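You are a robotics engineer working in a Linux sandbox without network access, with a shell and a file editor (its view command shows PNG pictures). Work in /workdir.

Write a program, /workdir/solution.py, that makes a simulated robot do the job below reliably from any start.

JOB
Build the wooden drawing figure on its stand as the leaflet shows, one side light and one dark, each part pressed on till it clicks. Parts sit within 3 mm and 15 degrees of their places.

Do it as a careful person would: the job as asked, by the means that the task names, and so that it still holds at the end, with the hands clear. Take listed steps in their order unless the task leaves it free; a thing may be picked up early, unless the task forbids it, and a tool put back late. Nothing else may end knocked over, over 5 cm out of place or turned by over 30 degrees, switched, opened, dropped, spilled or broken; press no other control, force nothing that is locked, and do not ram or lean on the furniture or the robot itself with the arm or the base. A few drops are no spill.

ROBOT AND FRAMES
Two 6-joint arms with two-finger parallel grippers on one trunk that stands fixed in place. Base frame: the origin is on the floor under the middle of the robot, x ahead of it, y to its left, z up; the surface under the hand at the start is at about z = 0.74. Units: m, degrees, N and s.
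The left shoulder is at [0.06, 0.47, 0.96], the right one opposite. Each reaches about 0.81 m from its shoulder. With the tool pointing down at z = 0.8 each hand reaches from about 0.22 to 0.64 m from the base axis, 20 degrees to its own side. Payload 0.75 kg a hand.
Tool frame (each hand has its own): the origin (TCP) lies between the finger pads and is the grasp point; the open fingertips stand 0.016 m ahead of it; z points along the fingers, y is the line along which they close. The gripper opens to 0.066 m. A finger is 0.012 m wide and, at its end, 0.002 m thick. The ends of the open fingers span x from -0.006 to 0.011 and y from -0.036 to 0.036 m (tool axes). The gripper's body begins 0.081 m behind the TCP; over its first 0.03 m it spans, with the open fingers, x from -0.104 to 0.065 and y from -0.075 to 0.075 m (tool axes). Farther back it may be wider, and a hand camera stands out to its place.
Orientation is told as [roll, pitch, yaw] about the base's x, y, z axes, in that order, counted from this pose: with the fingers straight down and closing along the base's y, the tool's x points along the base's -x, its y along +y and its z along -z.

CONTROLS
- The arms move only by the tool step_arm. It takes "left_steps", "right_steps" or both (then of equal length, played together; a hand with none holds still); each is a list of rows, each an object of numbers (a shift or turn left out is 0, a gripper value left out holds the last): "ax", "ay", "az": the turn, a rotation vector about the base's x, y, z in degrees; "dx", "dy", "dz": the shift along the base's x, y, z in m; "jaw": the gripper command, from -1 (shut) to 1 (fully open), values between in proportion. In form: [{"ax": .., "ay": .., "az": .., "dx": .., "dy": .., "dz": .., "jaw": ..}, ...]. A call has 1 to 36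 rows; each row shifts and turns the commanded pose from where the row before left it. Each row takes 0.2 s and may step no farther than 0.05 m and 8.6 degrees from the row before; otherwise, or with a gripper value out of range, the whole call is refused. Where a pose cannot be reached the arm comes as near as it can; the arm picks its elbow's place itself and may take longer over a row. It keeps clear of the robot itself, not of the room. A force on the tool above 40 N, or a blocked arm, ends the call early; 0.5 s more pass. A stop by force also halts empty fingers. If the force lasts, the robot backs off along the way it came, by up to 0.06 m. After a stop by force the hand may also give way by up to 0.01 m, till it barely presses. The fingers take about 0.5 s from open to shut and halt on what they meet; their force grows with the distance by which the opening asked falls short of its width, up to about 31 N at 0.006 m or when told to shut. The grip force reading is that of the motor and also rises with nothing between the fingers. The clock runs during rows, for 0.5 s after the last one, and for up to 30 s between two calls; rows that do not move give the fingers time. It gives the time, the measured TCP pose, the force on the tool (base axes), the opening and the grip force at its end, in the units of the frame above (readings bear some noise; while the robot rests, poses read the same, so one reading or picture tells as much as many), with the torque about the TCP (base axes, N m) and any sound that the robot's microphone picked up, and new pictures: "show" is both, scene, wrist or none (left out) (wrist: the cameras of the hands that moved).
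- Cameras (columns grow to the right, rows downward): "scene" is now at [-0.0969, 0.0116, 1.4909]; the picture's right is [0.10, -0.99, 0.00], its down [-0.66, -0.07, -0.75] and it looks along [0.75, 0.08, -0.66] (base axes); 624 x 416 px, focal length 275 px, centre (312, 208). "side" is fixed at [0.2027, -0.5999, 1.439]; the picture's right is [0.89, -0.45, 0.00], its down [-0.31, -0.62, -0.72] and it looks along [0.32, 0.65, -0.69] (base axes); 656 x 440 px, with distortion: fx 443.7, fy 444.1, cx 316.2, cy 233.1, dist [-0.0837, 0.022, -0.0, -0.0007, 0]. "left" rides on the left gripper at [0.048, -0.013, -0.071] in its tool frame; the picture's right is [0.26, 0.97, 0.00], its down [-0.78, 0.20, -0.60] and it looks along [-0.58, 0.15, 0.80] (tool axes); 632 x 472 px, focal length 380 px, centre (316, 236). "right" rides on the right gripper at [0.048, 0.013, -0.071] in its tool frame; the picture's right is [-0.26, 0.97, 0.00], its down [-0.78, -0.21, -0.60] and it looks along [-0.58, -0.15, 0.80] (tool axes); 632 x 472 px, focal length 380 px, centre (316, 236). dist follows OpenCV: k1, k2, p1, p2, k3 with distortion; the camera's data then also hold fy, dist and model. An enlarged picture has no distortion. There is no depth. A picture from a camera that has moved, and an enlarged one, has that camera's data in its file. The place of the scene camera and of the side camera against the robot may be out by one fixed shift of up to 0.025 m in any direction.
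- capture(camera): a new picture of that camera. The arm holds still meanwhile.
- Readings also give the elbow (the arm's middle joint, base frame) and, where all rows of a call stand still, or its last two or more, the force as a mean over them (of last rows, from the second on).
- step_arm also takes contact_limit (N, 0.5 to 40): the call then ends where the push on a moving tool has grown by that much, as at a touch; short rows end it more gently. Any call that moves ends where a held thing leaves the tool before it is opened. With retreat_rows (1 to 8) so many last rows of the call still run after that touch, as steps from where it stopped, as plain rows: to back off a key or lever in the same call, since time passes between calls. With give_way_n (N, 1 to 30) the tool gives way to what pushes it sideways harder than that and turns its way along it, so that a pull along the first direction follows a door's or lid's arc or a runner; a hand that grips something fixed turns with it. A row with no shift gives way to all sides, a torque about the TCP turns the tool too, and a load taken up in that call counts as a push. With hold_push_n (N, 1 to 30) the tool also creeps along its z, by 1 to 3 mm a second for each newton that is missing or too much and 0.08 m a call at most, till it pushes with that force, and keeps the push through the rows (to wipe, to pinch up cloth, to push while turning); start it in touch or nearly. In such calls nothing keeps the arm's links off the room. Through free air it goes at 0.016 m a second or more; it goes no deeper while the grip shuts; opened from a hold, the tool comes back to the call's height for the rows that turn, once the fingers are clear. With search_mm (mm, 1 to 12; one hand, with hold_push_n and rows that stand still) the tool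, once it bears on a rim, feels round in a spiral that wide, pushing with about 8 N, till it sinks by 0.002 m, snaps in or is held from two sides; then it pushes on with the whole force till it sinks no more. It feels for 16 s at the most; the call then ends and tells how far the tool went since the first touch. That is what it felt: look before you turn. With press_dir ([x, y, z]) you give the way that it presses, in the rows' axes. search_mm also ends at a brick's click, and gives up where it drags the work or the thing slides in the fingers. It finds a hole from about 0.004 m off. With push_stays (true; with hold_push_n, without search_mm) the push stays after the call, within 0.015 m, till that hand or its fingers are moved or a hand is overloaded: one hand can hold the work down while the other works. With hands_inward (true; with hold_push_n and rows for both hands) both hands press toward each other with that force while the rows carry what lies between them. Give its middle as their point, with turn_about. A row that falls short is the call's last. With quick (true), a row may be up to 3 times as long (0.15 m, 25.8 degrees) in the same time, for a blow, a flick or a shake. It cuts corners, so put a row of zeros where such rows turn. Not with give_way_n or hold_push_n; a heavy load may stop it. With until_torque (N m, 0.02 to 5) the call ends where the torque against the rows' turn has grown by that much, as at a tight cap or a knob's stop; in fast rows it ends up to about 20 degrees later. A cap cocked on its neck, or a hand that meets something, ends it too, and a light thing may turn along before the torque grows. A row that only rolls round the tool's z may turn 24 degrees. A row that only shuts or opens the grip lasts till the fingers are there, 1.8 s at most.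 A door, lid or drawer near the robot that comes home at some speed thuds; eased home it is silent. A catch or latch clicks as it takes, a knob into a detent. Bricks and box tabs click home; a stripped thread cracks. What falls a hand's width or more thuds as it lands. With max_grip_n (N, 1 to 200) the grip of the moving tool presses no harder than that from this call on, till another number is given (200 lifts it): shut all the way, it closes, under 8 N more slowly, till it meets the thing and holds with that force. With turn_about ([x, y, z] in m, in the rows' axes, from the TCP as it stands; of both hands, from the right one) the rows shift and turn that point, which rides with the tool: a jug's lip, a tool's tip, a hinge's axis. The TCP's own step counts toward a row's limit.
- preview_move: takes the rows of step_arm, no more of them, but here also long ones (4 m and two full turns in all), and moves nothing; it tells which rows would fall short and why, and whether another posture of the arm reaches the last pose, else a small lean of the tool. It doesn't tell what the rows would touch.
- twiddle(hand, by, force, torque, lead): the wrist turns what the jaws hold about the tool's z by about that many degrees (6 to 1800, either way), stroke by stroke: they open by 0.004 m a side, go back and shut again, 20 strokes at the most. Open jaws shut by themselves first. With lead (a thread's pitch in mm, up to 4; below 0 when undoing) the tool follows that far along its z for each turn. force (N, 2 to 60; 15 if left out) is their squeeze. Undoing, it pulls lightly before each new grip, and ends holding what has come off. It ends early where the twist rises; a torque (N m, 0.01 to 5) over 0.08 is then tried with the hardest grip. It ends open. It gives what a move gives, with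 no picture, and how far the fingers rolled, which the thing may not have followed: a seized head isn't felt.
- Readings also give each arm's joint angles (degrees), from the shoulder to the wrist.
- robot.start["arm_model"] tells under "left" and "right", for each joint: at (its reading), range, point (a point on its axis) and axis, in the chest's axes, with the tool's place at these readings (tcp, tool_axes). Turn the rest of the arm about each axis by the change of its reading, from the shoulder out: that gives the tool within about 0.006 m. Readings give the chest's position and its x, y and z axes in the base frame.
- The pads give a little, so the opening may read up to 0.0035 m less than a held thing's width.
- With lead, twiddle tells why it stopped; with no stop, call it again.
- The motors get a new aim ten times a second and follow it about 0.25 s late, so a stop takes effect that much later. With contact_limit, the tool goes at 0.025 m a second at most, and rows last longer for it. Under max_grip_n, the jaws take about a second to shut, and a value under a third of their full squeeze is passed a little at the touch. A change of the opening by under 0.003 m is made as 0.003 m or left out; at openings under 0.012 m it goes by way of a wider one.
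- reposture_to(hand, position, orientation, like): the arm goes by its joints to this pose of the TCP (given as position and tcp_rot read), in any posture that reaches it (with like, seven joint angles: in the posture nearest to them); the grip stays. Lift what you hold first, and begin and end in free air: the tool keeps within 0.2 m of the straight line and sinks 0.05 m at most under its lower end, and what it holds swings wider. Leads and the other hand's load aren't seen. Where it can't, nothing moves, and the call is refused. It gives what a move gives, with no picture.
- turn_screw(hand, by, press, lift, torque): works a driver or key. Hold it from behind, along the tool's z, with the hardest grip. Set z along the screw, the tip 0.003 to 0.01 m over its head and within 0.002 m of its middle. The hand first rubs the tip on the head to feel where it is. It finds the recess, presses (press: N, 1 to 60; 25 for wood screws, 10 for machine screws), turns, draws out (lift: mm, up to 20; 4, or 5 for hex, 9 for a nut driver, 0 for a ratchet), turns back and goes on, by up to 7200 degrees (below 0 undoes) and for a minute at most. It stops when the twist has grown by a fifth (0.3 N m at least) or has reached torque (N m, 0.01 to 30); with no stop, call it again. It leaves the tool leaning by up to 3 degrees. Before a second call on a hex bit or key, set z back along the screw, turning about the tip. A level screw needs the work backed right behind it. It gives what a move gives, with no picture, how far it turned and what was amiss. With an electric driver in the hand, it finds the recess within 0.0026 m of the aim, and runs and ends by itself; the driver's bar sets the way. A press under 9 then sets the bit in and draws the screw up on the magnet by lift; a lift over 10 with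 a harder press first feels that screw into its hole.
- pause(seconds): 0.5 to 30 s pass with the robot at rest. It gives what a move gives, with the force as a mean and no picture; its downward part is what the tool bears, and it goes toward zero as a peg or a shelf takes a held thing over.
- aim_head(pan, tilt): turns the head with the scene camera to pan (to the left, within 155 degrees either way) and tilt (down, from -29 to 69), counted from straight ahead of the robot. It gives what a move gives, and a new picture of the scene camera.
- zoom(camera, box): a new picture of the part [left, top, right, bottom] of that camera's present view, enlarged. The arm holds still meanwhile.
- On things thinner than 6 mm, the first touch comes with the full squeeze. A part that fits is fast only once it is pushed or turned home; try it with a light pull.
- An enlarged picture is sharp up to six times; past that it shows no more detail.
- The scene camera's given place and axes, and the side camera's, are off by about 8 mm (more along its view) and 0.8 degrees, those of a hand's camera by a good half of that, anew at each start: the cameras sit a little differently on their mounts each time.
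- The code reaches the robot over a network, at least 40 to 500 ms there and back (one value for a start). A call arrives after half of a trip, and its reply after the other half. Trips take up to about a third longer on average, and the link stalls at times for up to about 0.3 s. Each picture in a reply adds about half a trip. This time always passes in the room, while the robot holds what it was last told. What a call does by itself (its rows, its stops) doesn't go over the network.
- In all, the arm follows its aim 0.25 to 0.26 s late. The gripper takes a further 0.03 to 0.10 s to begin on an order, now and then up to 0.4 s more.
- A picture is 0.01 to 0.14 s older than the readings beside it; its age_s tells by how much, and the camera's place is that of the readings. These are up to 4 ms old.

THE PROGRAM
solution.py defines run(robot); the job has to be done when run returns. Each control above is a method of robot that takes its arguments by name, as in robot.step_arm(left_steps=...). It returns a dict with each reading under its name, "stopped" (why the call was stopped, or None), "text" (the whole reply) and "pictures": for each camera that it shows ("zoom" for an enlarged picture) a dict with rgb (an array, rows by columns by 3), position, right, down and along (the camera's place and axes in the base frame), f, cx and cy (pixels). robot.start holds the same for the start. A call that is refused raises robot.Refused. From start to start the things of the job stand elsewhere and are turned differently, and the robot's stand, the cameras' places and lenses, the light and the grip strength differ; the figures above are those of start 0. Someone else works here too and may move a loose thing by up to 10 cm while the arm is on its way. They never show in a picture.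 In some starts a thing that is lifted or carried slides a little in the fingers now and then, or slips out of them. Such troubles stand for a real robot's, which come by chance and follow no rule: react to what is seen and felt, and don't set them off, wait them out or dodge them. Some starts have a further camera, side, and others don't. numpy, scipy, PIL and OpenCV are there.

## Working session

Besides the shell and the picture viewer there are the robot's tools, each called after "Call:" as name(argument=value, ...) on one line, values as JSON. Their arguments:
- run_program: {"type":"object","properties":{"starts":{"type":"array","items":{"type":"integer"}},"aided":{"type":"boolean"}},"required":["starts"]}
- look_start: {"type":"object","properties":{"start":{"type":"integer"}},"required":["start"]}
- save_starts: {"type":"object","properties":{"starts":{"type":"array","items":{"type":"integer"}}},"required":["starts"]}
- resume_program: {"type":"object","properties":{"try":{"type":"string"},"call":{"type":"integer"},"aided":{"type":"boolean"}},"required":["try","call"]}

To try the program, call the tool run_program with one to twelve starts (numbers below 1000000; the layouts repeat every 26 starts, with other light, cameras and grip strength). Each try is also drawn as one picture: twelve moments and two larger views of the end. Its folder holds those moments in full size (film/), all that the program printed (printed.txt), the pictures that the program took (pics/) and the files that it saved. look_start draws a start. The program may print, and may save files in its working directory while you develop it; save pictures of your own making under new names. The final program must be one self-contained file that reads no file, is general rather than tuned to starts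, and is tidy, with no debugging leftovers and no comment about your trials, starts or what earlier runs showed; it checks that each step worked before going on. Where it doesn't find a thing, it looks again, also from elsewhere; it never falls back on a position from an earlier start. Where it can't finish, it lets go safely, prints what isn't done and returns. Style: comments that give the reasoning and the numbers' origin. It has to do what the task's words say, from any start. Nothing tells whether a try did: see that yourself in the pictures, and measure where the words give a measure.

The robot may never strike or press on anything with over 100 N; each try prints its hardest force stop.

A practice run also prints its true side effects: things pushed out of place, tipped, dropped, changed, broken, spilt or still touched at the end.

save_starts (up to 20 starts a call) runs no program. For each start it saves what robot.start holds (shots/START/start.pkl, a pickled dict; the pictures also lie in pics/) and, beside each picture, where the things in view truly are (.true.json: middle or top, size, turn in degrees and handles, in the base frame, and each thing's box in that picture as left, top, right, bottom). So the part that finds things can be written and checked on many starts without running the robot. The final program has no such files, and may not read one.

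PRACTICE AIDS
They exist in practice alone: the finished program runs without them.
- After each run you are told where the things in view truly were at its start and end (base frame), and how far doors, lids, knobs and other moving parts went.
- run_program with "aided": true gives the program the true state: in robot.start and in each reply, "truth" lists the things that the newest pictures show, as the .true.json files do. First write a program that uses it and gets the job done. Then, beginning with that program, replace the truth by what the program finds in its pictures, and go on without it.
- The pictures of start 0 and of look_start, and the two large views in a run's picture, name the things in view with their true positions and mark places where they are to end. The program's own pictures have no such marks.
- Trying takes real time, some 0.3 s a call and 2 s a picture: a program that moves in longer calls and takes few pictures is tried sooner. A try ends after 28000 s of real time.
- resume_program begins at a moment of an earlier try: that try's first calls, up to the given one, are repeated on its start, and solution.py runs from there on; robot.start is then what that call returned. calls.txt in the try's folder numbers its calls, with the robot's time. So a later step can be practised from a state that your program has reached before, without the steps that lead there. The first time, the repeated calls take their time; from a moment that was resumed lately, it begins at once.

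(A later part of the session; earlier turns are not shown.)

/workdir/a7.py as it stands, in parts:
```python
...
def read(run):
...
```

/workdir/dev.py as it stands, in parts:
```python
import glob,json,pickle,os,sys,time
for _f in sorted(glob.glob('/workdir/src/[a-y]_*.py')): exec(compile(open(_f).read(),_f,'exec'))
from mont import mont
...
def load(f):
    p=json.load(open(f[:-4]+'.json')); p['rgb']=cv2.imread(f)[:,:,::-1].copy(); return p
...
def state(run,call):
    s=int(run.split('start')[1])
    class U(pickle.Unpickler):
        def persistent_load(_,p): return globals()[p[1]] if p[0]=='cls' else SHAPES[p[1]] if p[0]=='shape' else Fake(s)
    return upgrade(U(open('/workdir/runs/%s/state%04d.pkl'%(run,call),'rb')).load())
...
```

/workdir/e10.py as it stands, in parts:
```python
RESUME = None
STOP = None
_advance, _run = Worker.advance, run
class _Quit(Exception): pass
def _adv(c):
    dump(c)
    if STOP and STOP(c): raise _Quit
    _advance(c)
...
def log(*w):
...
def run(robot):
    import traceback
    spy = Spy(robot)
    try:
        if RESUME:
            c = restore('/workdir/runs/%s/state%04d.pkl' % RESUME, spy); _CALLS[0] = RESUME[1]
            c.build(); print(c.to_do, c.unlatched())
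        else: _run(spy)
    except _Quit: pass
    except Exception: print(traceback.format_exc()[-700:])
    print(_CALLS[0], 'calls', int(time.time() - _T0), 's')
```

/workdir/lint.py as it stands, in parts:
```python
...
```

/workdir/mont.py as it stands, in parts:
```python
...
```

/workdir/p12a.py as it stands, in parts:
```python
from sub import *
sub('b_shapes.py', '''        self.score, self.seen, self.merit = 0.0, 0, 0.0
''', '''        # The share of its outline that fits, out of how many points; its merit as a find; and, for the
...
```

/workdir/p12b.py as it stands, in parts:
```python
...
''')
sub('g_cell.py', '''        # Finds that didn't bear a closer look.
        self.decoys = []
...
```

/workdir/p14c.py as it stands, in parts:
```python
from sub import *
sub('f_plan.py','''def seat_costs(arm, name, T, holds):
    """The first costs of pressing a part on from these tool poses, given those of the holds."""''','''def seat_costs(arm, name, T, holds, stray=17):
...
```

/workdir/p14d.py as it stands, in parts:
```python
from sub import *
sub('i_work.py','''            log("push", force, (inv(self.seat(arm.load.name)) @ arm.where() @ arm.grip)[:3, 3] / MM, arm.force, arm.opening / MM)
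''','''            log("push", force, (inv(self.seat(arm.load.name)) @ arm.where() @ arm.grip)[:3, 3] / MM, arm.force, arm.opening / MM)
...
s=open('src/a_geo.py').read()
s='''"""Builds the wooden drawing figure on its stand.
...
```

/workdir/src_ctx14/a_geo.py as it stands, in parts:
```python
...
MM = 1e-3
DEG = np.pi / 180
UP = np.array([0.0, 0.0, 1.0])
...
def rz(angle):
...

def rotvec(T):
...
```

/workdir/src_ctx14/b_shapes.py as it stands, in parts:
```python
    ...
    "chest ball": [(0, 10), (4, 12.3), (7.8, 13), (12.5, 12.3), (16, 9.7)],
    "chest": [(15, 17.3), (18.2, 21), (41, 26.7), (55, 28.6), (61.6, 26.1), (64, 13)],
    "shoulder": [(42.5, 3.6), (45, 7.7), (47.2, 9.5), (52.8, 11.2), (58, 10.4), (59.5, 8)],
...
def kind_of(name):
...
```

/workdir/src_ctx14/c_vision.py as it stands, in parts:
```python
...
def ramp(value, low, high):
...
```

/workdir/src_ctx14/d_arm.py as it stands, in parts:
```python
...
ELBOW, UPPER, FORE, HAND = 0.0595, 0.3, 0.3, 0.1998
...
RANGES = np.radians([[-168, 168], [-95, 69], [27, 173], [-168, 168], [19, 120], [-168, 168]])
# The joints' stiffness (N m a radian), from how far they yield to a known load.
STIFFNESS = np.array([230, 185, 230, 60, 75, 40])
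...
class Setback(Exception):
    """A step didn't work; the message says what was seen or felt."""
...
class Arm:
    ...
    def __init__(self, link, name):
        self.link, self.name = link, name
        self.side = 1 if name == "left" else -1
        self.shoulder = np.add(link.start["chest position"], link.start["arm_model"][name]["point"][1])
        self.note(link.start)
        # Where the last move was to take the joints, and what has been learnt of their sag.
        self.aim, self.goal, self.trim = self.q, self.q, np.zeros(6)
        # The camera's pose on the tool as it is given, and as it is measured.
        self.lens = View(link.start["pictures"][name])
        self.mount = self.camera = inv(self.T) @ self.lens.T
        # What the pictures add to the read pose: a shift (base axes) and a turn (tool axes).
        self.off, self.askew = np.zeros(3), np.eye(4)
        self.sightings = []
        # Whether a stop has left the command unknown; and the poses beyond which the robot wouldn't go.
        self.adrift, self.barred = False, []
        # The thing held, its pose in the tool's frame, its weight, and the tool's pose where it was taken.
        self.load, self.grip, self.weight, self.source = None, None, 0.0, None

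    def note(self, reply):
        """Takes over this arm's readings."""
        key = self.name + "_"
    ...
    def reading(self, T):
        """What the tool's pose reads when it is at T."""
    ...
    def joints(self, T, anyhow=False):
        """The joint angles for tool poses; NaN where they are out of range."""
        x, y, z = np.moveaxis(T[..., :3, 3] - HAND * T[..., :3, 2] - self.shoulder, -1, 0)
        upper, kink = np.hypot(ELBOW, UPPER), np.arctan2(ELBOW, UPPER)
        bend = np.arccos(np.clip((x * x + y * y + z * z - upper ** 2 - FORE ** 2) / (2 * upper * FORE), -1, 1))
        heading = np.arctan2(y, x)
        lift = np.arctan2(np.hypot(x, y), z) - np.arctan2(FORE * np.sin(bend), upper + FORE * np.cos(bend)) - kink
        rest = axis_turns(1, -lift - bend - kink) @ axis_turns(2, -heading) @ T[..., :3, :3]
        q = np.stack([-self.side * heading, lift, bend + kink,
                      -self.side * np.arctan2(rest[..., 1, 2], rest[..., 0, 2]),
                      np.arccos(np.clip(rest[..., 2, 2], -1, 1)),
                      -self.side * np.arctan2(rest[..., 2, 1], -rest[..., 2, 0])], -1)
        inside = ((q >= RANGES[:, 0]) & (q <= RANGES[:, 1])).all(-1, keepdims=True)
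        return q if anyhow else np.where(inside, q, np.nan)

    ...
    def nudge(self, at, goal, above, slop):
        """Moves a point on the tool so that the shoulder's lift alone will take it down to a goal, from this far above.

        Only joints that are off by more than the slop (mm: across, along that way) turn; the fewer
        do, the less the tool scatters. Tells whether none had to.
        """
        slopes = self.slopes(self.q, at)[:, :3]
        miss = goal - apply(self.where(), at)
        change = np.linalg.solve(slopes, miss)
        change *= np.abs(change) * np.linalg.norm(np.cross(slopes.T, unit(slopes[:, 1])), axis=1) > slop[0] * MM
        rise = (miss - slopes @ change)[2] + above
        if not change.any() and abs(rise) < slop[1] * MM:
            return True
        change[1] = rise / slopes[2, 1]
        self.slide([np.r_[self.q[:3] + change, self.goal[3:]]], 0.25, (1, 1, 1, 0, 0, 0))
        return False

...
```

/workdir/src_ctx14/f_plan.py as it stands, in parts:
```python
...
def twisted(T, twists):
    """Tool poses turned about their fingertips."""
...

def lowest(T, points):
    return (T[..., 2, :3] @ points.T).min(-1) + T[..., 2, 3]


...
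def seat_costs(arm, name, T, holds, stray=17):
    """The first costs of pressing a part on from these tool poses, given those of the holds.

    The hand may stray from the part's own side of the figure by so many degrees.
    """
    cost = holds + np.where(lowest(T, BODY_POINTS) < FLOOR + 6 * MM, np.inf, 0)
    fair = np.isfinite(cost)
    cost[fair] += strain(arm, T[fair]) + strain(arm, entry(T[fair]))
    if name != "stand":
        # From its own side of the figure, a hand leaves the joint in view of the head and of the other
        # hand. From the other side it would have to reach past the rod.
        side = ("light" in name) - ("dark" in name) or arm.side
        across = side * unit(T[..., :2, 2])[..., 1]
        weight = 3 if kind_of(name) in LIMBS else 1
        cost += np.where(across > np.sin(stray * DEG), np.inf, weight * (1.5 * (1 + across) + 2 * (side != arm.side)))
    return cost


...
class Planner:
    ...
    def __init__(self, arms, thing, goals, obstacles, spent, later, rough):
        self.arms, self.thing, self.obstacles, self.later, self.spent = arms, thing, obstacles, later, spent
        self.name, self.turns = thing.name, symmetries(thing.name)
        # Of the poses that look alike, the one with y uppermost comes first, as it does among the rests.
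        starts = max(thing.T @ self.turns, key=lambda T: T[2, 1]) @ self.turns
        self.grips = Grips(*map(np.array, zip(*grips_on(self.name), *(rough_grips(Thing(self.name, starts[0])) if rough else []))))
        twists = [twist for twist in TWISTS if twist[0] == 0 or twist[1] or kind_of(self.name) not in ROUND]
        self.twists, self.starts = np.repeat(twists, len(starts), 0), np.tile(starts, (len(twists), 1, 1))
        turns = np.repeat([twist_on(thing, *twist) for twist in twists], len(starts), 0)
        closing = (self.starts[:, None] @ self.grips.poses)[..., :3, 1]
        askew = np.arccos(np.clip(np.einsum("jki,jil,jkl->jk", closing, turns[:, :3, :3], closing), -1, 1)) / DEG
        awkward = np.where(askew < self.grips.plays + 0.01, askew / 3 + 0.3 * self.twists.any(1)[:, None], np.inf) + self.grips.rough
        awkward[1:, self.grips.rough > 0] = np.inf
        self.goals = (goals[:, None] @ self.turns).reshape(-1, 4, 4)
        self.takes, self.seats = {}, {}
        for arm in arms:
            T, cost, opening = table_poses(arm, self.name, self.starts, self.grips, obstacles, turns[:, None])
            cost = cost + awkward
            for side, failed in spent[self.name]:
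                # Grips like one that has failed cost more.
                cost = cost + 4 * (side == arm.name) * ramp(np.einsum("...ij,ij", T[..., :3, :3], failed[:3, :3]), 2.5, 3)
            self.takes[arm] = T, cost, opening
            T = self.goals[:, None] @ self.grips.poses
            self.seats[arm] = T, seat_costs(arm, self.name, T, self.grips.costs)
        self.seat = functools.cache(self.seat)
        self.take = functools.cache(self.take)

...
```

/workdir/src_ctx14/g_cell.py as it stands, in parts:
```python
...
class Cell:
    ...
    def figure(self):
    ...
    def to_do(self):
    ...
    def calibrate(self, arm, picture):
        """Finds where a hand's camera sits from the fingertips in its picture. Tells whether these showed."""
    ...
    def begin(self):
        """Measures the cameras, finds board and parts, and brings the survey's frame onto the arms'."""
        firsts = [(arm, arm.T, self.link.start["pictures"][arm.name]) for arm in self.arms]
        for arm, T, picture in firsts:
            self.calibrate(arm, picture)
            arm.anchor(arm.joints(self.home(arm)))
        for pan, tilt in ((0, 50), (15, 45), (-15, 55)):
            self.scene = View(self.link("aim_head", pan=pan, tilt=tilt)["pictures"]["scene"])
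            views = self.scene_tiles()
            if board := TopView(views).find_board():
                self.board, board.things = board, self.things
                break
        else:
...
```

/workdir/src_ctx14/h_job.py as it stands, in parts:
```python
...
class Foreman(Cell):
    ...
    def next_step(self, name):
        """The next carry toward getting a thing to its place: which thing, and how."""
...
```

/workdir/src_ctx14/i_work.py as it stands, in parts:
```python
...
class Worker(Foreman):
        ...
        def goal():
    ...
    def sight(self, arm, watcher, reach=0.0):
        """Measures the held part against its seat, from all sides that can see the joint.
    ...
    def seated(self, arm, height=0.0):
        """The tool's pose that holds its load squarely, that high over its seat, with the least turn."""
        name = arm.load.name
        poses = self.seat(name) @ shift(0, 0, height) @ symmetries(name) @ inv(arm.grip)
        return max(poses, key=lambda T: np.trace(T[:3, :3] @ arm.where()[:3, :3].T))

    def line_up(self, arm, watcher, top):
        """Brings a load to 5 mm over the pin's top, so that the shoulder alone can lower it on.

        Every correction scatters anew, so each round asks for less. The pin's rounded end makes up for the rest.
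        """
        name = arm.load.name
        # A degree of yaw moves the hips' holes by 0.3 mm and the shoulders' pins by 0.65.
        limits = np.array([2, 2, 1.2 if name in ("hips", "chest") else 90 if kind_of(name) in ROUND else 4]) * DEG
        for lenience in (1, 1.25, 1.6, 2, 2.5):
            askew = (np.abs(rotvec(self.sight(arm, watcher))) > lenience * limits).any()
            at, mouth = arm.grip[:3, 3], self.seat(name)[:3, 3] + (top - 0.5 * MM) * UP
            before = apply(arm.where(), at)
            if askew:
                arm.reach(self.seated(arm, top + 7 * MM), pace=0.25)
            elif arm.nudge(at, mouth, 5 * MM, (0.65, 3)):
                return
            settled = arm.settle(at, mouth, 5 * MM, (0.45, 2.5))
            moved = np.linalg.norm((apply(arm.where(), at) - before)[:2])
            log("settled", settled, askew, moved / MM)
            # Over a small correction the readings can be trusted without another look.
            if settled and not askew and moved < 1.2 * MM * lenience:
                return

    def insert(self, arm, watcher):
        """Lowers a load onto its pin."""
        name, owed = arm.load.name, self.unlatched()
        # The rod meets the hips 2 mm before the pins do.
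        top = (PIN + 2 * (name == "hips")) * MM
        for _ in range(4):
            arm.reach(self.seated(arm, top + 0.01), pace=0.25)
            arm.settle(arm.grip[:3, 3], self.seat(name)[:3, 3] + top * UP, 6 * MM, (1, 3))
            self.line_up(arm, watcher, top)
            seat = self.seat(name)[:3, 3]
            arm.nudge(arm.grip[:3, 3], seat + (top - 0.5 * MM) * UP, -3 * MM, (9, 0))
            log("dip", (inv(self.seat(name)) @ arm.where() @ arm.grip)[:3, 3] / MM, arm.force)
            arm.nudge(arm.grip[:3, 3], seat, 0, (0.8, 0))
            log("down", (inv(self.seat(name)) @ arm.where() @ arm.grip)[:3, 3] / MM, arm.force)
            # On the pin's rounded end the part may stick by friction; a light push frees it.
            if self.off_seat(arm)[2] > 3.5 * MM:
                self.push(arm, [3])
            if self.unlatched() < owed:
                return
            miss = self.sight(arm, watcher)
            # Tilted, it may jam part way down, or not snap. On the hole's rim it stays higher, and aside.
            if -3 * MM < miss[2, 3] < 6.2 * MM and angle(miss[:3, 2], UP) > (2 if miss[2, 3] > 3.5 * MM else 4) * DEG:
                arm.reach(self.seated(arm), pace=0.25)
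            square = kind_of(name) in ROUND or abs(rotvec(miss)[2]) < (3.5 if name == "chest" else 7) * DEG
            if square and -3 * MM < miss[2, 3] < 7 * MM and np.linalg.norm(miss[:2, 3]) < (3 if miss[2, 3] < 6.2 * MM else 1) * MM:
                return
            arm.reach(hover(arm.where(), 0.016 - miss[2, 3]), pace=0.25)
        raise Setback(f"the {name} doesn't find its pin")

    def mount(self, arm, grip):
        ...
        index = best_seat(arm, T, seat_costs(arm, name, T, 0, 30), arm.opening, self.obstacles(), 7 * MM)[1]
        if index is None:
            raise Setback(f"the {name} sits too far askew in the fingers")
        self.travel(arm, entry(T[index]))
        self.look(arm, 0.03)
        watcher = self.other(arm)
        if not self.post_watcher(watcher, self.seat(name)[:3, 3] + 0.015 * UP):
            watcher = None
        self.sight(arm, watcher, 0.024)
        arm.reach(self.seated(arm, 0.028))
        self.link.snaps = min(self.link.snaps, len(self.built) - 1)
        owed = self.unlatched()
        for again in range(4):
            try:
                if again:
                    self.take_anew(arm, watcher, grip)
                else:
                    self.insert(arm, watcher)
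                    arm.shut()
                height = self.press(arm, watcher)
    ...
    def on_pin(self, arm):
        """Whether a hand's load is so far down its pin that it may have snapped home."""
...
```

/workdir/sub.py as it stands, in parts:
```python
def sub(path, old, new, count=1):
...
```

```bash
cd /workdir && cat > /tmp/p1.py <<'EOF'
import sys; sys.path.insert(0,'/workdir')
from sub import *
sub('b_shapes.py', '(61.6, 26.1), (64, 13)]', '(61.6, 26.1), (64.6, 13)]')
sub('d_arm.py', '''# The joints' stiffness''', '''# The elbow is never sent straighter than this; here a millimetre of reach already takes 2 degrees of it.
STRAIGHT = 22 * DEG
# The joints' stiffness''')
sub('d_arm.py', '''        bend = np.arccos(np.clip((x * x + y * y + z * z - upper ** 2 - FORE ** 2) / (2 * upper * FORE), -1, 1))
''', '''        bend = np.arccos(np.clip((x * x + y * y + z * z - upper ** 2 - FORE ** 2) / (2 * upper * FORE), -1, np.cos(STRAIGHT - kink)))
''')
sub('d_arm.py', '''        rise = (miss - slopes @ change)[2] + above
''', '''        change[2] = max(change[2], STRAIGHT - self.q[2])
        rise = (miss - slopes @ change)[2] + above
''')
sub('d_arm.py', '''        self.load, self.grip, self.weight, self.source = None, None, 0.0, None
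''', '''        self.load, self.grip, self.weight, self.source = None, None, 0.0, None
        # By name, how often this arm has tried to press a part on.
        self.tries = collections.Counter()
''')
sub('f_plan.py', '''def lowest(T, points):''', '''def stretch(arm, T):
    """How nearly the elbow is straight at these tool poses: 0 with 40 mm of reach to spare, 1 with none."""
    return ramp(arm.joints(T, anyhow=True)[..., 2], 55 * DEG, STRAIGHT + DEG)


def lowest(T, points):''')
sub('f_plan.py', '''    if name != "stand":
        # From its own side''', '''    if name != "stand":
        # A stretched arm can't be placed finely. A hand may roll by 12 degrees in the fingers, which the arm has to make up for.
        rolls = (-12, 12) if kind_of(name) == "hand" else (0,)
        cost[fair] += 14 * np.max([stretch(arm, twisted(T[fair], rz(roll * DEG))) for roll in rolls], axis=0) ** 2
        # From its own side''')
sub('f_plan.py', '''            self.seats[arm] = T, seat_costs(arm, self.name, T, self.grips.costs)
''', '''            self.seats[arm] = T, seat_costs(arm, self.name, T, self.grips.costs + 4 * min(arm.tries[self.name], 3))
''')
sub('i_work.py', '''        name = arm.load.name
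        # Close looks shift''', '''        name = arm.load.name
        arm.tries[name] += 1
        # Close looks shift''')
sub('i_work.py', '''        self.sight(arm, watcher, 0.024)
''', '''        self.sight(arm, watcher, 0.024)
        if stretch(arm, arm.reading(self.seated(arm))) == 1:
            raise Setback(f"the {arm.name} arm doesn't reach the {name}'s seat")
''')
sub('i_work.py', '''            askew = (np.abs(rotvec(self.sight(arm, watcher))) > lenience * limits).any()
''', '''            askew = (np.abs(rotvec(self.sight(arm, watcher))) > lenience * limits).any()
            if self.on_pin(arm):
                return
''')
sub('i_work.py', '''            arm.nudge(arm.grip[:3, 3], seat + (top - 0.5 * MM) * UP, -3 * MM, (9, 0))
''', '''            # A part that has slipped onto its pin meanwhile may have snapped, and would lift the figure.
            if not self.on_pin(arm):
                arm.nudge(arm.grip[:3, 3], seat + (top - 0.5 * MM) * UP, -3 * MM, (9, 0))
''')
sub('g_cell.py', '''        for arm, T, picture in firsts:
            self.calibrate(arm, picture)''', '''        for arm, picture in firsts.items():
            self.calibrate(arm, picture)''')
sub('g_cell.py', '''        firsts = [(arm, arm.T, self.link.start["pictures"][arm.name]) for arm in self.arms]
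''', '''        firsts = {arm: self.link.start["pictures"][arm.name] for arm in self.arms}
''')
sub('g_cell.py', '''        for arm, T, picture in firsts:
            view, hand, shown''', '''        for arm, picture in firsts.items():
            view, hand, shown''')
EOF
python3 /tmp/p1.py; cat dev.py; cat build.sh; ls runs/045_start60/state* runs/045_start69/state* | tr '\n' ' '; python3 lg.py 045_start60 0 2000 STEP | tail -4;  python3 lg.py 045_start69 0 2000 STEP | tail -12
```

```text
import glob,json,pickle,os,sys,time
for _f in sorted(glob.glob('/workdir/src/[a-y]_*.py')): exec(compile(open(_f).read(),_f,'exec'))
from mont import mont
np.set_printoptions(precision=2,suppress=True,linewidth=200)
def load(f):
    p=json.load(open(f[:-4]+'.json')); p['rgb']=cv2.imread(f)[:,:,::-1].copy(); return p
def draw(v,things,screens=(),gain=1,k=1):
    im=cv2.resize(np.clip(v.rgb[:,:,::-1]*gain,0,255).astype(np.uint8),None,fx=k,fy=k)
    o=Outline(v,things,screens)
    if len(o.places):
        d,s=o.find(.0008)
        for p,a,b,sc in zip(o.pixels,d,s,o.scale): cv2.circle(im,tuple(np.round(((p+.5)*k-.5)*8).astype(int)),8,(255,255,0) if b>.3 and abs(a)<max(.0005,1/sc) else (255,0,255),-1,cv2.LINE_AA,3)
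    return im
class Fake:
    def __init__(s,start): s.start=pickle.load(open(f'/workdir/shots/{start%26 if start%26<20 else 0}/start.pkl','rb'))
def cell(path):
    d=pickle.load(open(path,'rb')); s=int(path.split('start')[1].split('/')[0])
    c=Worker(Fake(s)); c.things={n:Thing(n,T) for n,T in d['things'].items()}; c.clutter=d['clutter']; c.built=d['built']; c.scene_fix=d['fix']
    c.board=Board(d['board']); c.board.things=c.things
    for a in c.arms:
        for k,v in d['arms'][a.name].items(): setattr(a,k,v)
        a.T=a.tool(a.q)
        if path.startswith("states"): a.note_pose(c.home(a)); a.aim=a.q
    return c

def state(run,call):
    s=int(run.split('start')[1])
    class U(pickle.Unpickler):
        def persistent_load(_,p): return globals()[p[1]] if p[0]=='cls' else SHAPES[p[1]] if p[0]=='shape' else Fake(s)
    return upgrade(U(open('/workdir/runs/%s/state%04d.pkl'%(run,call),'rb')).load())
def upgrade(c):
    c.__dict__.setdefault('decoys',[]); c.__dict__.setdefault('unheard',[]); [t.__dict__.setdefault('contrast',0) for t in c.things.values()]; c.board.things=c.things
    for a in c.arms: a.__dict__.setdefault('barred',[])
    return c

def logged(run,n):
    "the view, things and screens of debug picture n"
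    calls,T,things,screens=pickle.load(open(f'/workdir/runs/{run}/d{n:03d}.pkl','rb'))
    im=cv2.imread(f'/workdir/runs/{run}/d{n:03d}.jpg'); best=None
    for f in glob.glob(f'/workdir/runs/{run}/pics/*.png'):
        k=int(os.path.basename(f).split('_')[0])
        if not calls-6<=k<=calls+60: continue
        o=cv2.imread(f)
        if o.shape!=im.shape: continue
        e=np.abs(cv2.GaussianBlur(o,(0,0),.8).astype(int)-im).mean()
        if best is None or e<best[0]: best=e,f
    v=View(load(best[1])); v.T=T
    return v,things,screens

def picture_of(run,n):
    "the raw picture behind debug picture n"
    calls=pickle.load(open(f'/workdir/runs/{run}/d{n:03d}.pkl','rb'))[0]
    im=cv2.imread(f'/workdir/runs/{run}/d{n:03d}.jpg'); best=None
    for f in glob.glob(f'/workdir/runs/{run}/pics/*.png'):
        k=int(os.path.basename(f).split('_')[0])
        if not calls-6<=k<=calls+60: continue
        o=cv2.imread(f)
        if o.shape!=im.shape: continue
        e=np.abs(cv2.GaussianBlur(o,(0,0),.8).astype(int)-im).mean()
        if best is None or e<best[0]: best=e,f
    return load(best[1])
def noted(run,n): return pickle.load(open(f'/workdir/runs/{run}/d{n:03d}.pkl','rb'))
def last_state(run,call):
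    k=max(k for k in (int(f[-8:-4]) for f in glob.glob(f'/workdir/runs/{run}/state*.pkl')) if k<=call)
    return state(run,k)
class Replay:
    def __init__(s,pics): s.pics=list(pics); s.snaps=0
    def __call__(s,control,**k):
        p=s.pics.pop(0); return {'pictures':{n:p for n in ('zoom','left','right','scene')}}
def show(*w):
    out=[];w=list(w)
    while w:
        x=w.pop(0)
        if isinstance(x,View):
            t,s=w.pop(0),w.pop(0); SHOWN.append(draw(x,t,s)); out.append(' '.join('%s:%.2f'%(a.name[:2]+a.name.split()[-1][:2],a.score) for a in t if a.seen>10))
        elif isinstance(x,(float,np.floating)): out.append('%.2f'%x)
        elif isinstance(x,np.ndarray): out.append('['+' '.join('%.1f'%v for v in x.ravel())+']')
        else: out.append(str(x))
    print(*out)
SHOWN=[]
def sheet(path,ims,cols,k=.8):
    fs=[]
    for i,im in enumerate(ims): cv2.imwrite(f'/tmp/s{i}.png',im); fs.append(f'/tmp/s{i}.png')
    os.system(f'python3 /workdir/mont.py {path} {cols} {k} '+' '.join(fs))
#!/bin/sh
# build.sh [extra.py]: development build with the debug hooks
cd /workdir; cat src/[a-z]_*.py $1 > solution.py; python3 -c "import ast;ast.parse(open('solution.py').read())"
runs/045_start60/state0010.pkl runs/045_start60/state0031.pkl runs/045_start60/state0054.pkl runs/045_start60/state0077.pkl runs/045_start60/state0100.pkl runs/045_start60/state0123.pkl runs/045_start60/state0204.pkl runs/045_start60/state0229.pkl runs/045_start60/state0271.pkl runs/045_start60/state0322.pkl runs/045_start60/state0369.pkl runs/045_start60/state0412.pkl runs/045_start60/state0456.pkl runs/045_start60/state0509.pkl runs/045_start60/state0533.pkl runs/045_start60/state0594.pkl runs/045_start60/state0644.pkl runs/045_start60/state0695.pkl runs/045_start60/state0740.pkl runs/045_start60/state0790.pkl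 runs/045_start60/state0842.pkl runs/045_start60/state0846.pkl runs/045_start60/state0951.pkl runs/045_start60/state1015.pkl runs/045_start69/state0009.pkl runs/045_start69/state0030.pkl runs/045_start69/state0054.pkl runs/045_start69/state0075.pkl runs/045_start69/state0100.pkl runs/045_start69/state0124.pkl runs/045_start69/state0184.pkl runs/045_start69/state0249.pkl runs/045_start69/state0293.pkl runs/045_start69/state0345.pkl runs/045_start69/state0394.pkl runs/045_start69/state0435.pkl runs/045_start69/state0480.pkl runs/045_start69/state0526.pkl runs/045_start69/state0573.pkl runs/045_start69/state0602.pkl runs/045_start69/state0649.pkl runs/045_start69/state0697.pkl runs/045_start69/state0743.pkl runs/045_start69/state0793.pkl runs/045_start69/state0847.pkl runs/045_start69/state0883.pkl runs/045_start69/state0946.pkl 842 STEP light hand left 5.52 True False [0.0 0.0] True [9.2 -3.1 2.5] [-2.4 0.8 9.7]
846 STEP light hand left 6.97 True False [0.0 0.0] True [9.8 2.0 -0.1] [-0.1 0.0 -10.0]
951 STEP dark hand right 6.88 True False [0.0 0.0] True [9.4 -2.8 -1.8] [-1.7 0.5 -9.8]
1015 STEP dark hand right 4.16 True False [0.0 0.0] True [9.5 2.5 -1.8] [-1.8 -0.3 -9.8]
435 STEP hips right 1.92 True False [0.0 0.0] False [9.4 0.2 -3.4] [-3.4 -0.1 -9.4]
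480 STEP chest right 1.22 True False [0.0 0.0] True [-0.2 8.3 -5.6] [0.2 -5.6 -8.3]
526 STEP head left 0.40 True False [0.0 0.0] True [0.3 -8.8 -4.7] [-0.1 4.7 -8.8]
573 STEP light upper arm left 0.87 True False [0.0 0.0] True [0.3 -9.4 -3.4] [-0.1 3.4 -9.4]
602 STEP light upper arm left 6.69 True False [1.0 12.0] True [0.3 -8.8 -4.7] [0.1 -4.7 8.8]
649 STEP dark upper arm right 0.70 True False [0.0 0.0] True [-0.3 9.8 -1.8] [0.0 -1.8 -9.8]
697 STEP light forearm left 0.00 True False [0.0 0.0] True [0.3 -9.4 -3.4] [-0.2 3.4 -9.4]
743 STEP dark forearm right 1.86 True False [0.0 0.0] True [-0.2 9.7 2.6] [0.1 -2.6 9.7]
793 STEP light hand left 9.09 True False [1.0 0.0] True [9.2 -1.9 -3.5] [-3.4 0.7 -9.4]
847 STEP dark hand left 14.08 True False [0.0 0.0] True [9.5 3.0 -0.1] [-0.1 -0.0 -10.0]
883 STEP dark hand left 12.45 True False [0.0 0.0] True [9.3 2.9 2.5] [2.4 0.7 -9.7]
946 STEP dark hand left 13.97 True False [0.0 0.0] True [9.2 3.1 2.5] [-2.4 -0.8 9.7]
```

```bash
cd /workdir && export OMP_NUM_THREADS=1 && sed -i "s/    for a in c.arms: a.__dict__.setdefault('barred',\[\])/    for a in c.arms: a.__dict__.setdefault('barred',[]); a.__dict__.setdefault('tries',collections.Counter())/" dev.py && sed -i "s/^            c.build(); print/            [a.__dict__.setdefault('tries', collections.Counter()) for a in c.arms]; c.build(); print/" e10.py && cat > t46.py <<'EOF'
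exec(open('dev.py').read())
log=lambda *a:None
import re
from multiprocessing import Pool
jobs=[]
for d in sorted(glob.glob('runs/045_start*')+glob.glob('runs/042_start*')):
    for l in open(d+'/log.txt'):
        w=l.split()
        if w[3]=='STEP' and ('hand' in l or 'chest' in l) and os.path.exists(d+'/state%04d.pkl'%int(w[0][1:])): jobs.append((d[5:],int(w[0][1:]),' '.join(w[4:])[:34]))
def f(j):
    c=state(j[0],j[1]); name=c.to_do[0]
    if name not in c.things: return j,'gone'
    try: o,s=c.next_step(name)
    except Setback as e: return j,str(e)
    T=s.goal@s.grip
    return j,(o,s.arm.name,round(float(s.cost),1),s.final,(T[:3,2]*10).round(1).tolist(),round(s.arm.joints(T,True)[2]/DEG))
with Pool(8) as p:
    for j,r in p.imap(f,jobs): print(*j,'=>',r)
EOF
nproc; time python3 t46.py
```

```text
1
042_start53 64 chest right 21.19 False False [0.0 => ('light foot', 'right', 9.5, True, [6.0, -0.0, -8.0], 54)
042_start53 512 chest right 9.38 False False [0.0  => ('chest', 'right', 9.4, False, [0.0, -8.3, -5.6], 97)
042_start53 534 chest right 3.18 True False [0.0 0 => ('chest', 'right', 3.2, True, [-0.2, 6.9, -7.2], 60)
042_start53 897 light hand left 6.75 True False [0 => ('light hand', 'left', 7.6, True, [9.6, 2.8, -0.1], 68)
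042_start53 944 dark hand right 4.63 True False [0 => ('dark hand', 'right', 4.6, True, [9.6, 2.8, -0.1], 95)
042_start55 34 chest right 9.00 False False [0.0  => ('stand', 'left', 8.6, False, [-0.0, -5.0, -8.7], 69)
042_start55 650 chest right 2.73 True False [0.0 0 => ('chest', 'right', 2.7, True, [-0.4, 6.0, -8.0], 66)
042_start55 945 light hand left 10.14 True False [ => ('light hand', 'left', 10.1, True, [8.7, -1.4, -4.8], 77)
042_start55 1000 dark hand right 4.15 True False [0 => ('dark hand', 'right', 4.2, True, [9.1, 3.6, -1.8], 103)
042_start56 80 dark hand left 40.43 False True [0 => ('light foot', 'left', 6.1, True, [7.6, 0.1, -6.4], 96)
042_start56 126 dark hand left 64.83 False True [0 => ('light foot', 'left', 5.4, True, [7.7, 0.0, -6.4], 97)
042_start56 130 dark hand left 43.75 False True [0 => ('light foot', 'left', 5.4, True, [7.7, -0.1, -6.4], 98)
042_start56 645 chest right 9.97 False False [0.0  => ('chest', 'right', 10.3, False, [4.1, 7.2, -5.6], 125)
042_start56 667 chest right 3.06 True False [0.0 0 => ('chest', 'right', 4.3, True, [0.0, 7.7, -6.4], 45)
042_start56 1158 light hand left 9.73 True False [1 => ('light hand', 'left', 9.7, True, [9.3, -0.8, -3.5], 97)
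042_start56 1208 dark hand left 11.80 True False [0 => ('dark hand', 'left', 11.8, True, [9.3, -0.6, -3.5], 74)
042_start61 471 chest right 6.92 False False [0.0  => ('chest', 'right', 6.9, False, [4.1, 7.2, -5.6], 114)
042_start61 493 chest right 1.07 True False [0.0 0 => ('chest', 'right', 1.1, True, [0.0, 8.8, -4.7], 83)
042_start61 789 light hand left 8.15 True False [0 => ('light hand', 'left', 12.7, True, [9.6, -2.3, -1.6], 83)
042_start61 823 light hand left 7.99 True False [0 => ('light hand', 'left', 8.9, True, [9.2, -2.2, -3.3], 77)
042_start61 885 dark hand right 3.89 True False [0 => ('dark hand', 'right', 3.9, True, [9.5, 2.6, -1.6], 102)
045_start52 80 chest right 12.32 False False [0.0 => ('stand', 'left', 2.5, True, [0.7, -2.5, -9.7], 55)
045_start52 492 chest right 1.22 True False [0.0 0 => ('chest', 'right', 1.2, True, [-0.2, 8.3, -5.6], 81)
045_start52 853 light hand left 12.24 True False [ => ('light hand', 'left', 12.2, True, [9.7, -2.5, -0.1], 100)
045_start52 929 light hand left 7.94 True False [0 => ('light hand', 'left', 7.9, True, [9.6, -2.8, -0.1], 101)
045_start52 980 dark hand right 6.11 True False [0 => ('dark hand', 'right', 6.1, True, [9.5, 2.0, 2.5], 100)
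045_start59 15 light hand left 17.74 False False  => ('light foot', 'right', 24.1, False, [-3.2, 5.6, -7.7], 115)
045_start59 514 chest right 12.35 False False [0.0 => ('chest', 'right', 12.4, False, [-4.1, 7.2, -5.6], 65)
045_start59 536 chest right 4.69 True False [0.0 4 => ('chest', 'right', 4.7, True, [0.3, 8.3, -5.6], 92)
045_start59 825 light hand left 4.15 True False [0 => ('light hand', 'left', 4.8, True, [9.7, -2.4, -0.1], 67)
045_start59 879 dark hand right 3.98 True False [0 => ('dark hand', 'right', 4.0, True, [9.4, 3.0, -1.8], 114)
045_start60 10 chest left 20.90 False False [0.0  => ('light foot', 'right', 15.8, False, [0.0, 6.9, -7.2], 92)
045_start60 54 dark hand right 18.47 False False  => ('light foot', 'right', 22.7, False, [-1.5, -0.9, -9.8], 61)
045_start60 509 chest left 9.21 False False [0.0 0 => ('chest', 'left', 9.2, False, [0.0, 8.3, -5.6], 105)
045_start60 533 chest left 2.47 True False [0.0 0. => ('chest', 'left', 2.5, True, [-0.2, -7.7, -6.4], 60)
045_start60 842 light hand left 5.52 True False [0 => ('light hand', 'left', 5.5, True, [9.2, -3.1, 2.5], 94)
045_start60 846 light hand left 6.97 True False [0 => ('light hand', 'left', 10.6, True, [9.5, 1.9, 2.5], 63)
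045_start60 951 dark hand right 6.88 True False [0 => ('dark hand', 'right', 8.4, True, [9.6, -2.8, -0.1], 68)
045_start60 1015 dark hand right 4.16 True False [0 => ('dark hand', 'right', 4.2, True, [9.5, 2.5, -1.8], 87)
045_start65 558 chest right 9.38 False False [0.0  => ('chest', 'right', 9.4, False, [0.0, -8.3, -5.6], 100)
045_start65 583 chest right 2.24 True False [0.0 0 => ('chest', 'right', 2.2, True, [0.2, 7.6, -6.4], 75)
045_start65 878 light hand left 4.06 True False [0 => ('light hand', 'left', 4.1, True, [9.3, -3.7, -0.1], 108)
045_start65 927 dark hand right 9.62 True False [1 => ('dark hand', 'right', 9.6, True, [9.3, 1.4, -3.5], 80)
045_start65 1007 dark hand right 6.83 True False [0 => ('dark hand', 'right', 6.8, True, [9.6, 2.0, -1.8], 108)
045_start68 34 chest right 9.70 False False [0.0  => ('light foot', 'left', 38.3, False, [-0.2, -6.4, -7.7], 125)
045_start68 751 light hand left 6.94 True False [0 => ('light hand', 'left', 6.9, True, [9.9, 1.7, -0.1], 79)
045_start68 796 dark hand right 4.87 True False [0 => ('dark hand', 'right', 4.9, True, [9.6, 1.9, -1.8], 82)
045_start69 30 chest right 9.55 False False [0.0  => ('light foot', 'left', 12.5, False, [6.9, -0.0, -7.2], 128)
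045_start69 480 chest right 1.22 True False [0.0 0 => ('chest', 'right', 1.2, True, [-0.2, 8.3, -5.6], 61)
045_start69 793 light hand left 9.09 True False [1 => ('light hand', 'left', 9.1, True, [9.2, -1.9, -3.5], 92)
045_start69 847 dark hand left 14.08 True False [0 => ('dark hand', 'left', 18.8, True, [9.8, -2.2, -0.1], 83)
045_start69 883 dark hand left 12.45 True False [0 => ('dark hand', 'left', 9.3, False, [4.4, -3.6, -8.2], 48)
045_start69 946 dark hand left 13.97 True False [0 => ('dark hand', 'left', 16.9, True, [9.2, -1.8, -3.5], 70)multiprocessing.pool.RemoteTraceback: 
"""
Traceback (most recent call last):
  File "/workdir/t46.py", line 13, in f
    try: o,s=c.next_step(name)
             ~~~~~~~~~~~^^^^^^
  File "/workdir/src/h_job.py", line 74, in next_step
    if self.blocks(thing, self.site[:3, 3]) and (step := self.detour(thing.name)):
                          ~~~~~~~~~^^^^^^^
TypeError: 'NoneType' object is not subscriptable
"""

The above exception was the direct cause of the following exception:

Traceback (most recent call last):
  File "/workdir/t46.py", line 18, in <module>
    for j,r in p.imap(f,jobs): print(*j,'=>',r)
               ~~~~~~^^^^^^^^
TypeError: 'NoneType' object is not subscriptable

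real	1m20.368s
user	2m12.771s
sys	0m4.870s
```

```bash
cd /workdir && for d in runs/04[0-5]_start*; do echo $d $(tail -1 $d/log.txt | cut -d' ' -f1-3) $(stat -c %y $d/log.txt | cut -c12-19); done
```

```text
runs/040_start11 c996 2907s 487p 01:04:03
runs/040_start14 c988 2744s 337p 01:01:19
runs/040_start15 c1110 2999s 314p 01:05:33
runs/040_start19 c1008 2864s 385p 01:03:20
runs/041_start19 c648 1306s 52p 01:40:21
runs/042_start53 c1003 2945s 324p 02:43:08
runs/042_start55 c1054 2930s 364p 02:42:54
runs/042_start56 c1265 3759s 381p 02:56:43
runs/042_start61 c942 2533s 284p 02:36:17
runs/043_start61 c965 2321s 31p 03:44:53
runs/044_start61 c999 503s 49p 03:57:32
runs/045_start52 c1034 3461s 267p 04:59:08
runs/045_start59 c941 3116s 243p 04:53:23
runs/045_start60 c1082 3748s 279p 05:04:29
runs/045_start65 c1071 3302s 307p 04:57:06
runs/045_start68 c853 2549s 246p 04:44:31
runs/045_start69 c959 3087s 223p 04:52:54
runs/045_start70 c999 3460s 235p 04:59:07
runs/045_start80 c976 2931s 241p 04:50:57
```

```bash
cd /workdir && free -g | head -2; cat /sys/fs/cgroup/memory.max /sys/fs/cgroup/cpu.max /sys/fs/cgroup/memory.peak 2>/dev/null; env -u OMP_NUM_THREADS nproc; df -h /workdir | tail -1; du -sh runs | tail -1; ./build.sh e10.py; python3 final.py /tmp/final.py && python3 lint.py /tmp/final.py; cat final.py
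```

```text
               total        used        free      shared  buff/cache   available
Mem:               3           0           2           0           0           3
2
/dev/vda        252G   24G   59G  29% /
22G	runs
unused bearers_of other
unused fingers side
unused fit sign
unused guesses k
unused second_guess at
unused flanks inner
unused flanks x
unused flanks y
unused flanks along
unused take_stock held
unused clearings goal
unused put_aside middle
never used run
unused global run
"""Writes the tidy single file: the sources without the logging."""
import ast,glob,re,sys
src=''.join(open(f).read() for f in sorted(glob.glob('/workdir/src/[a-y]_*.py')))
def drop(a):
    global src
    assert src.count(a)==1,a
    src=src.replace(a,'')
drop('def log(*words):\n    pass\n\n\n')
drop('''        for view in views + [own]:
            log("", view, self.figure + [part], screens)
''')
drop('        change = inv(pads) @ part.T @ inv(hand.T @ arm.grip) @ pads\n')
drop('        self.force = np.array(reply.get(key + "mean force", reply[key + "force"]))\n')
lines=src.split('\n'); gone=set()
for n in ast.walk(ast.parse(src)):
    if isinstance(n,ast.Expr) and isinstance(n.value,ast.Call) and getattr(n.value.func,'id','')=='log': gone|=set(range(n.lineno-1,n.end_lineno))
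src='\n'.join(l for i,l in enumerate(lines) if i not in gone).rstrip()+'\n'
ast.parse(src); assert not re.search(r'(?<!np\.)\blog\(',src)
open(sys.argv[1],'w').write(src)
```

```bash
cd /workdir
(nohup sh -c 'while true; do echo $(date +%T) $(free -m | sed -n 2p) $(ps -eo rss --sort=-rss | sed -n 2,4p); sleep 30; done' > /tmp/mem.log 2>&1 &) ; sleep 1; cat /tmp/mem.log
```

```text
05:13:34 Mem: 3984 383 3000 13 873 3600 21236 15448 5156
```

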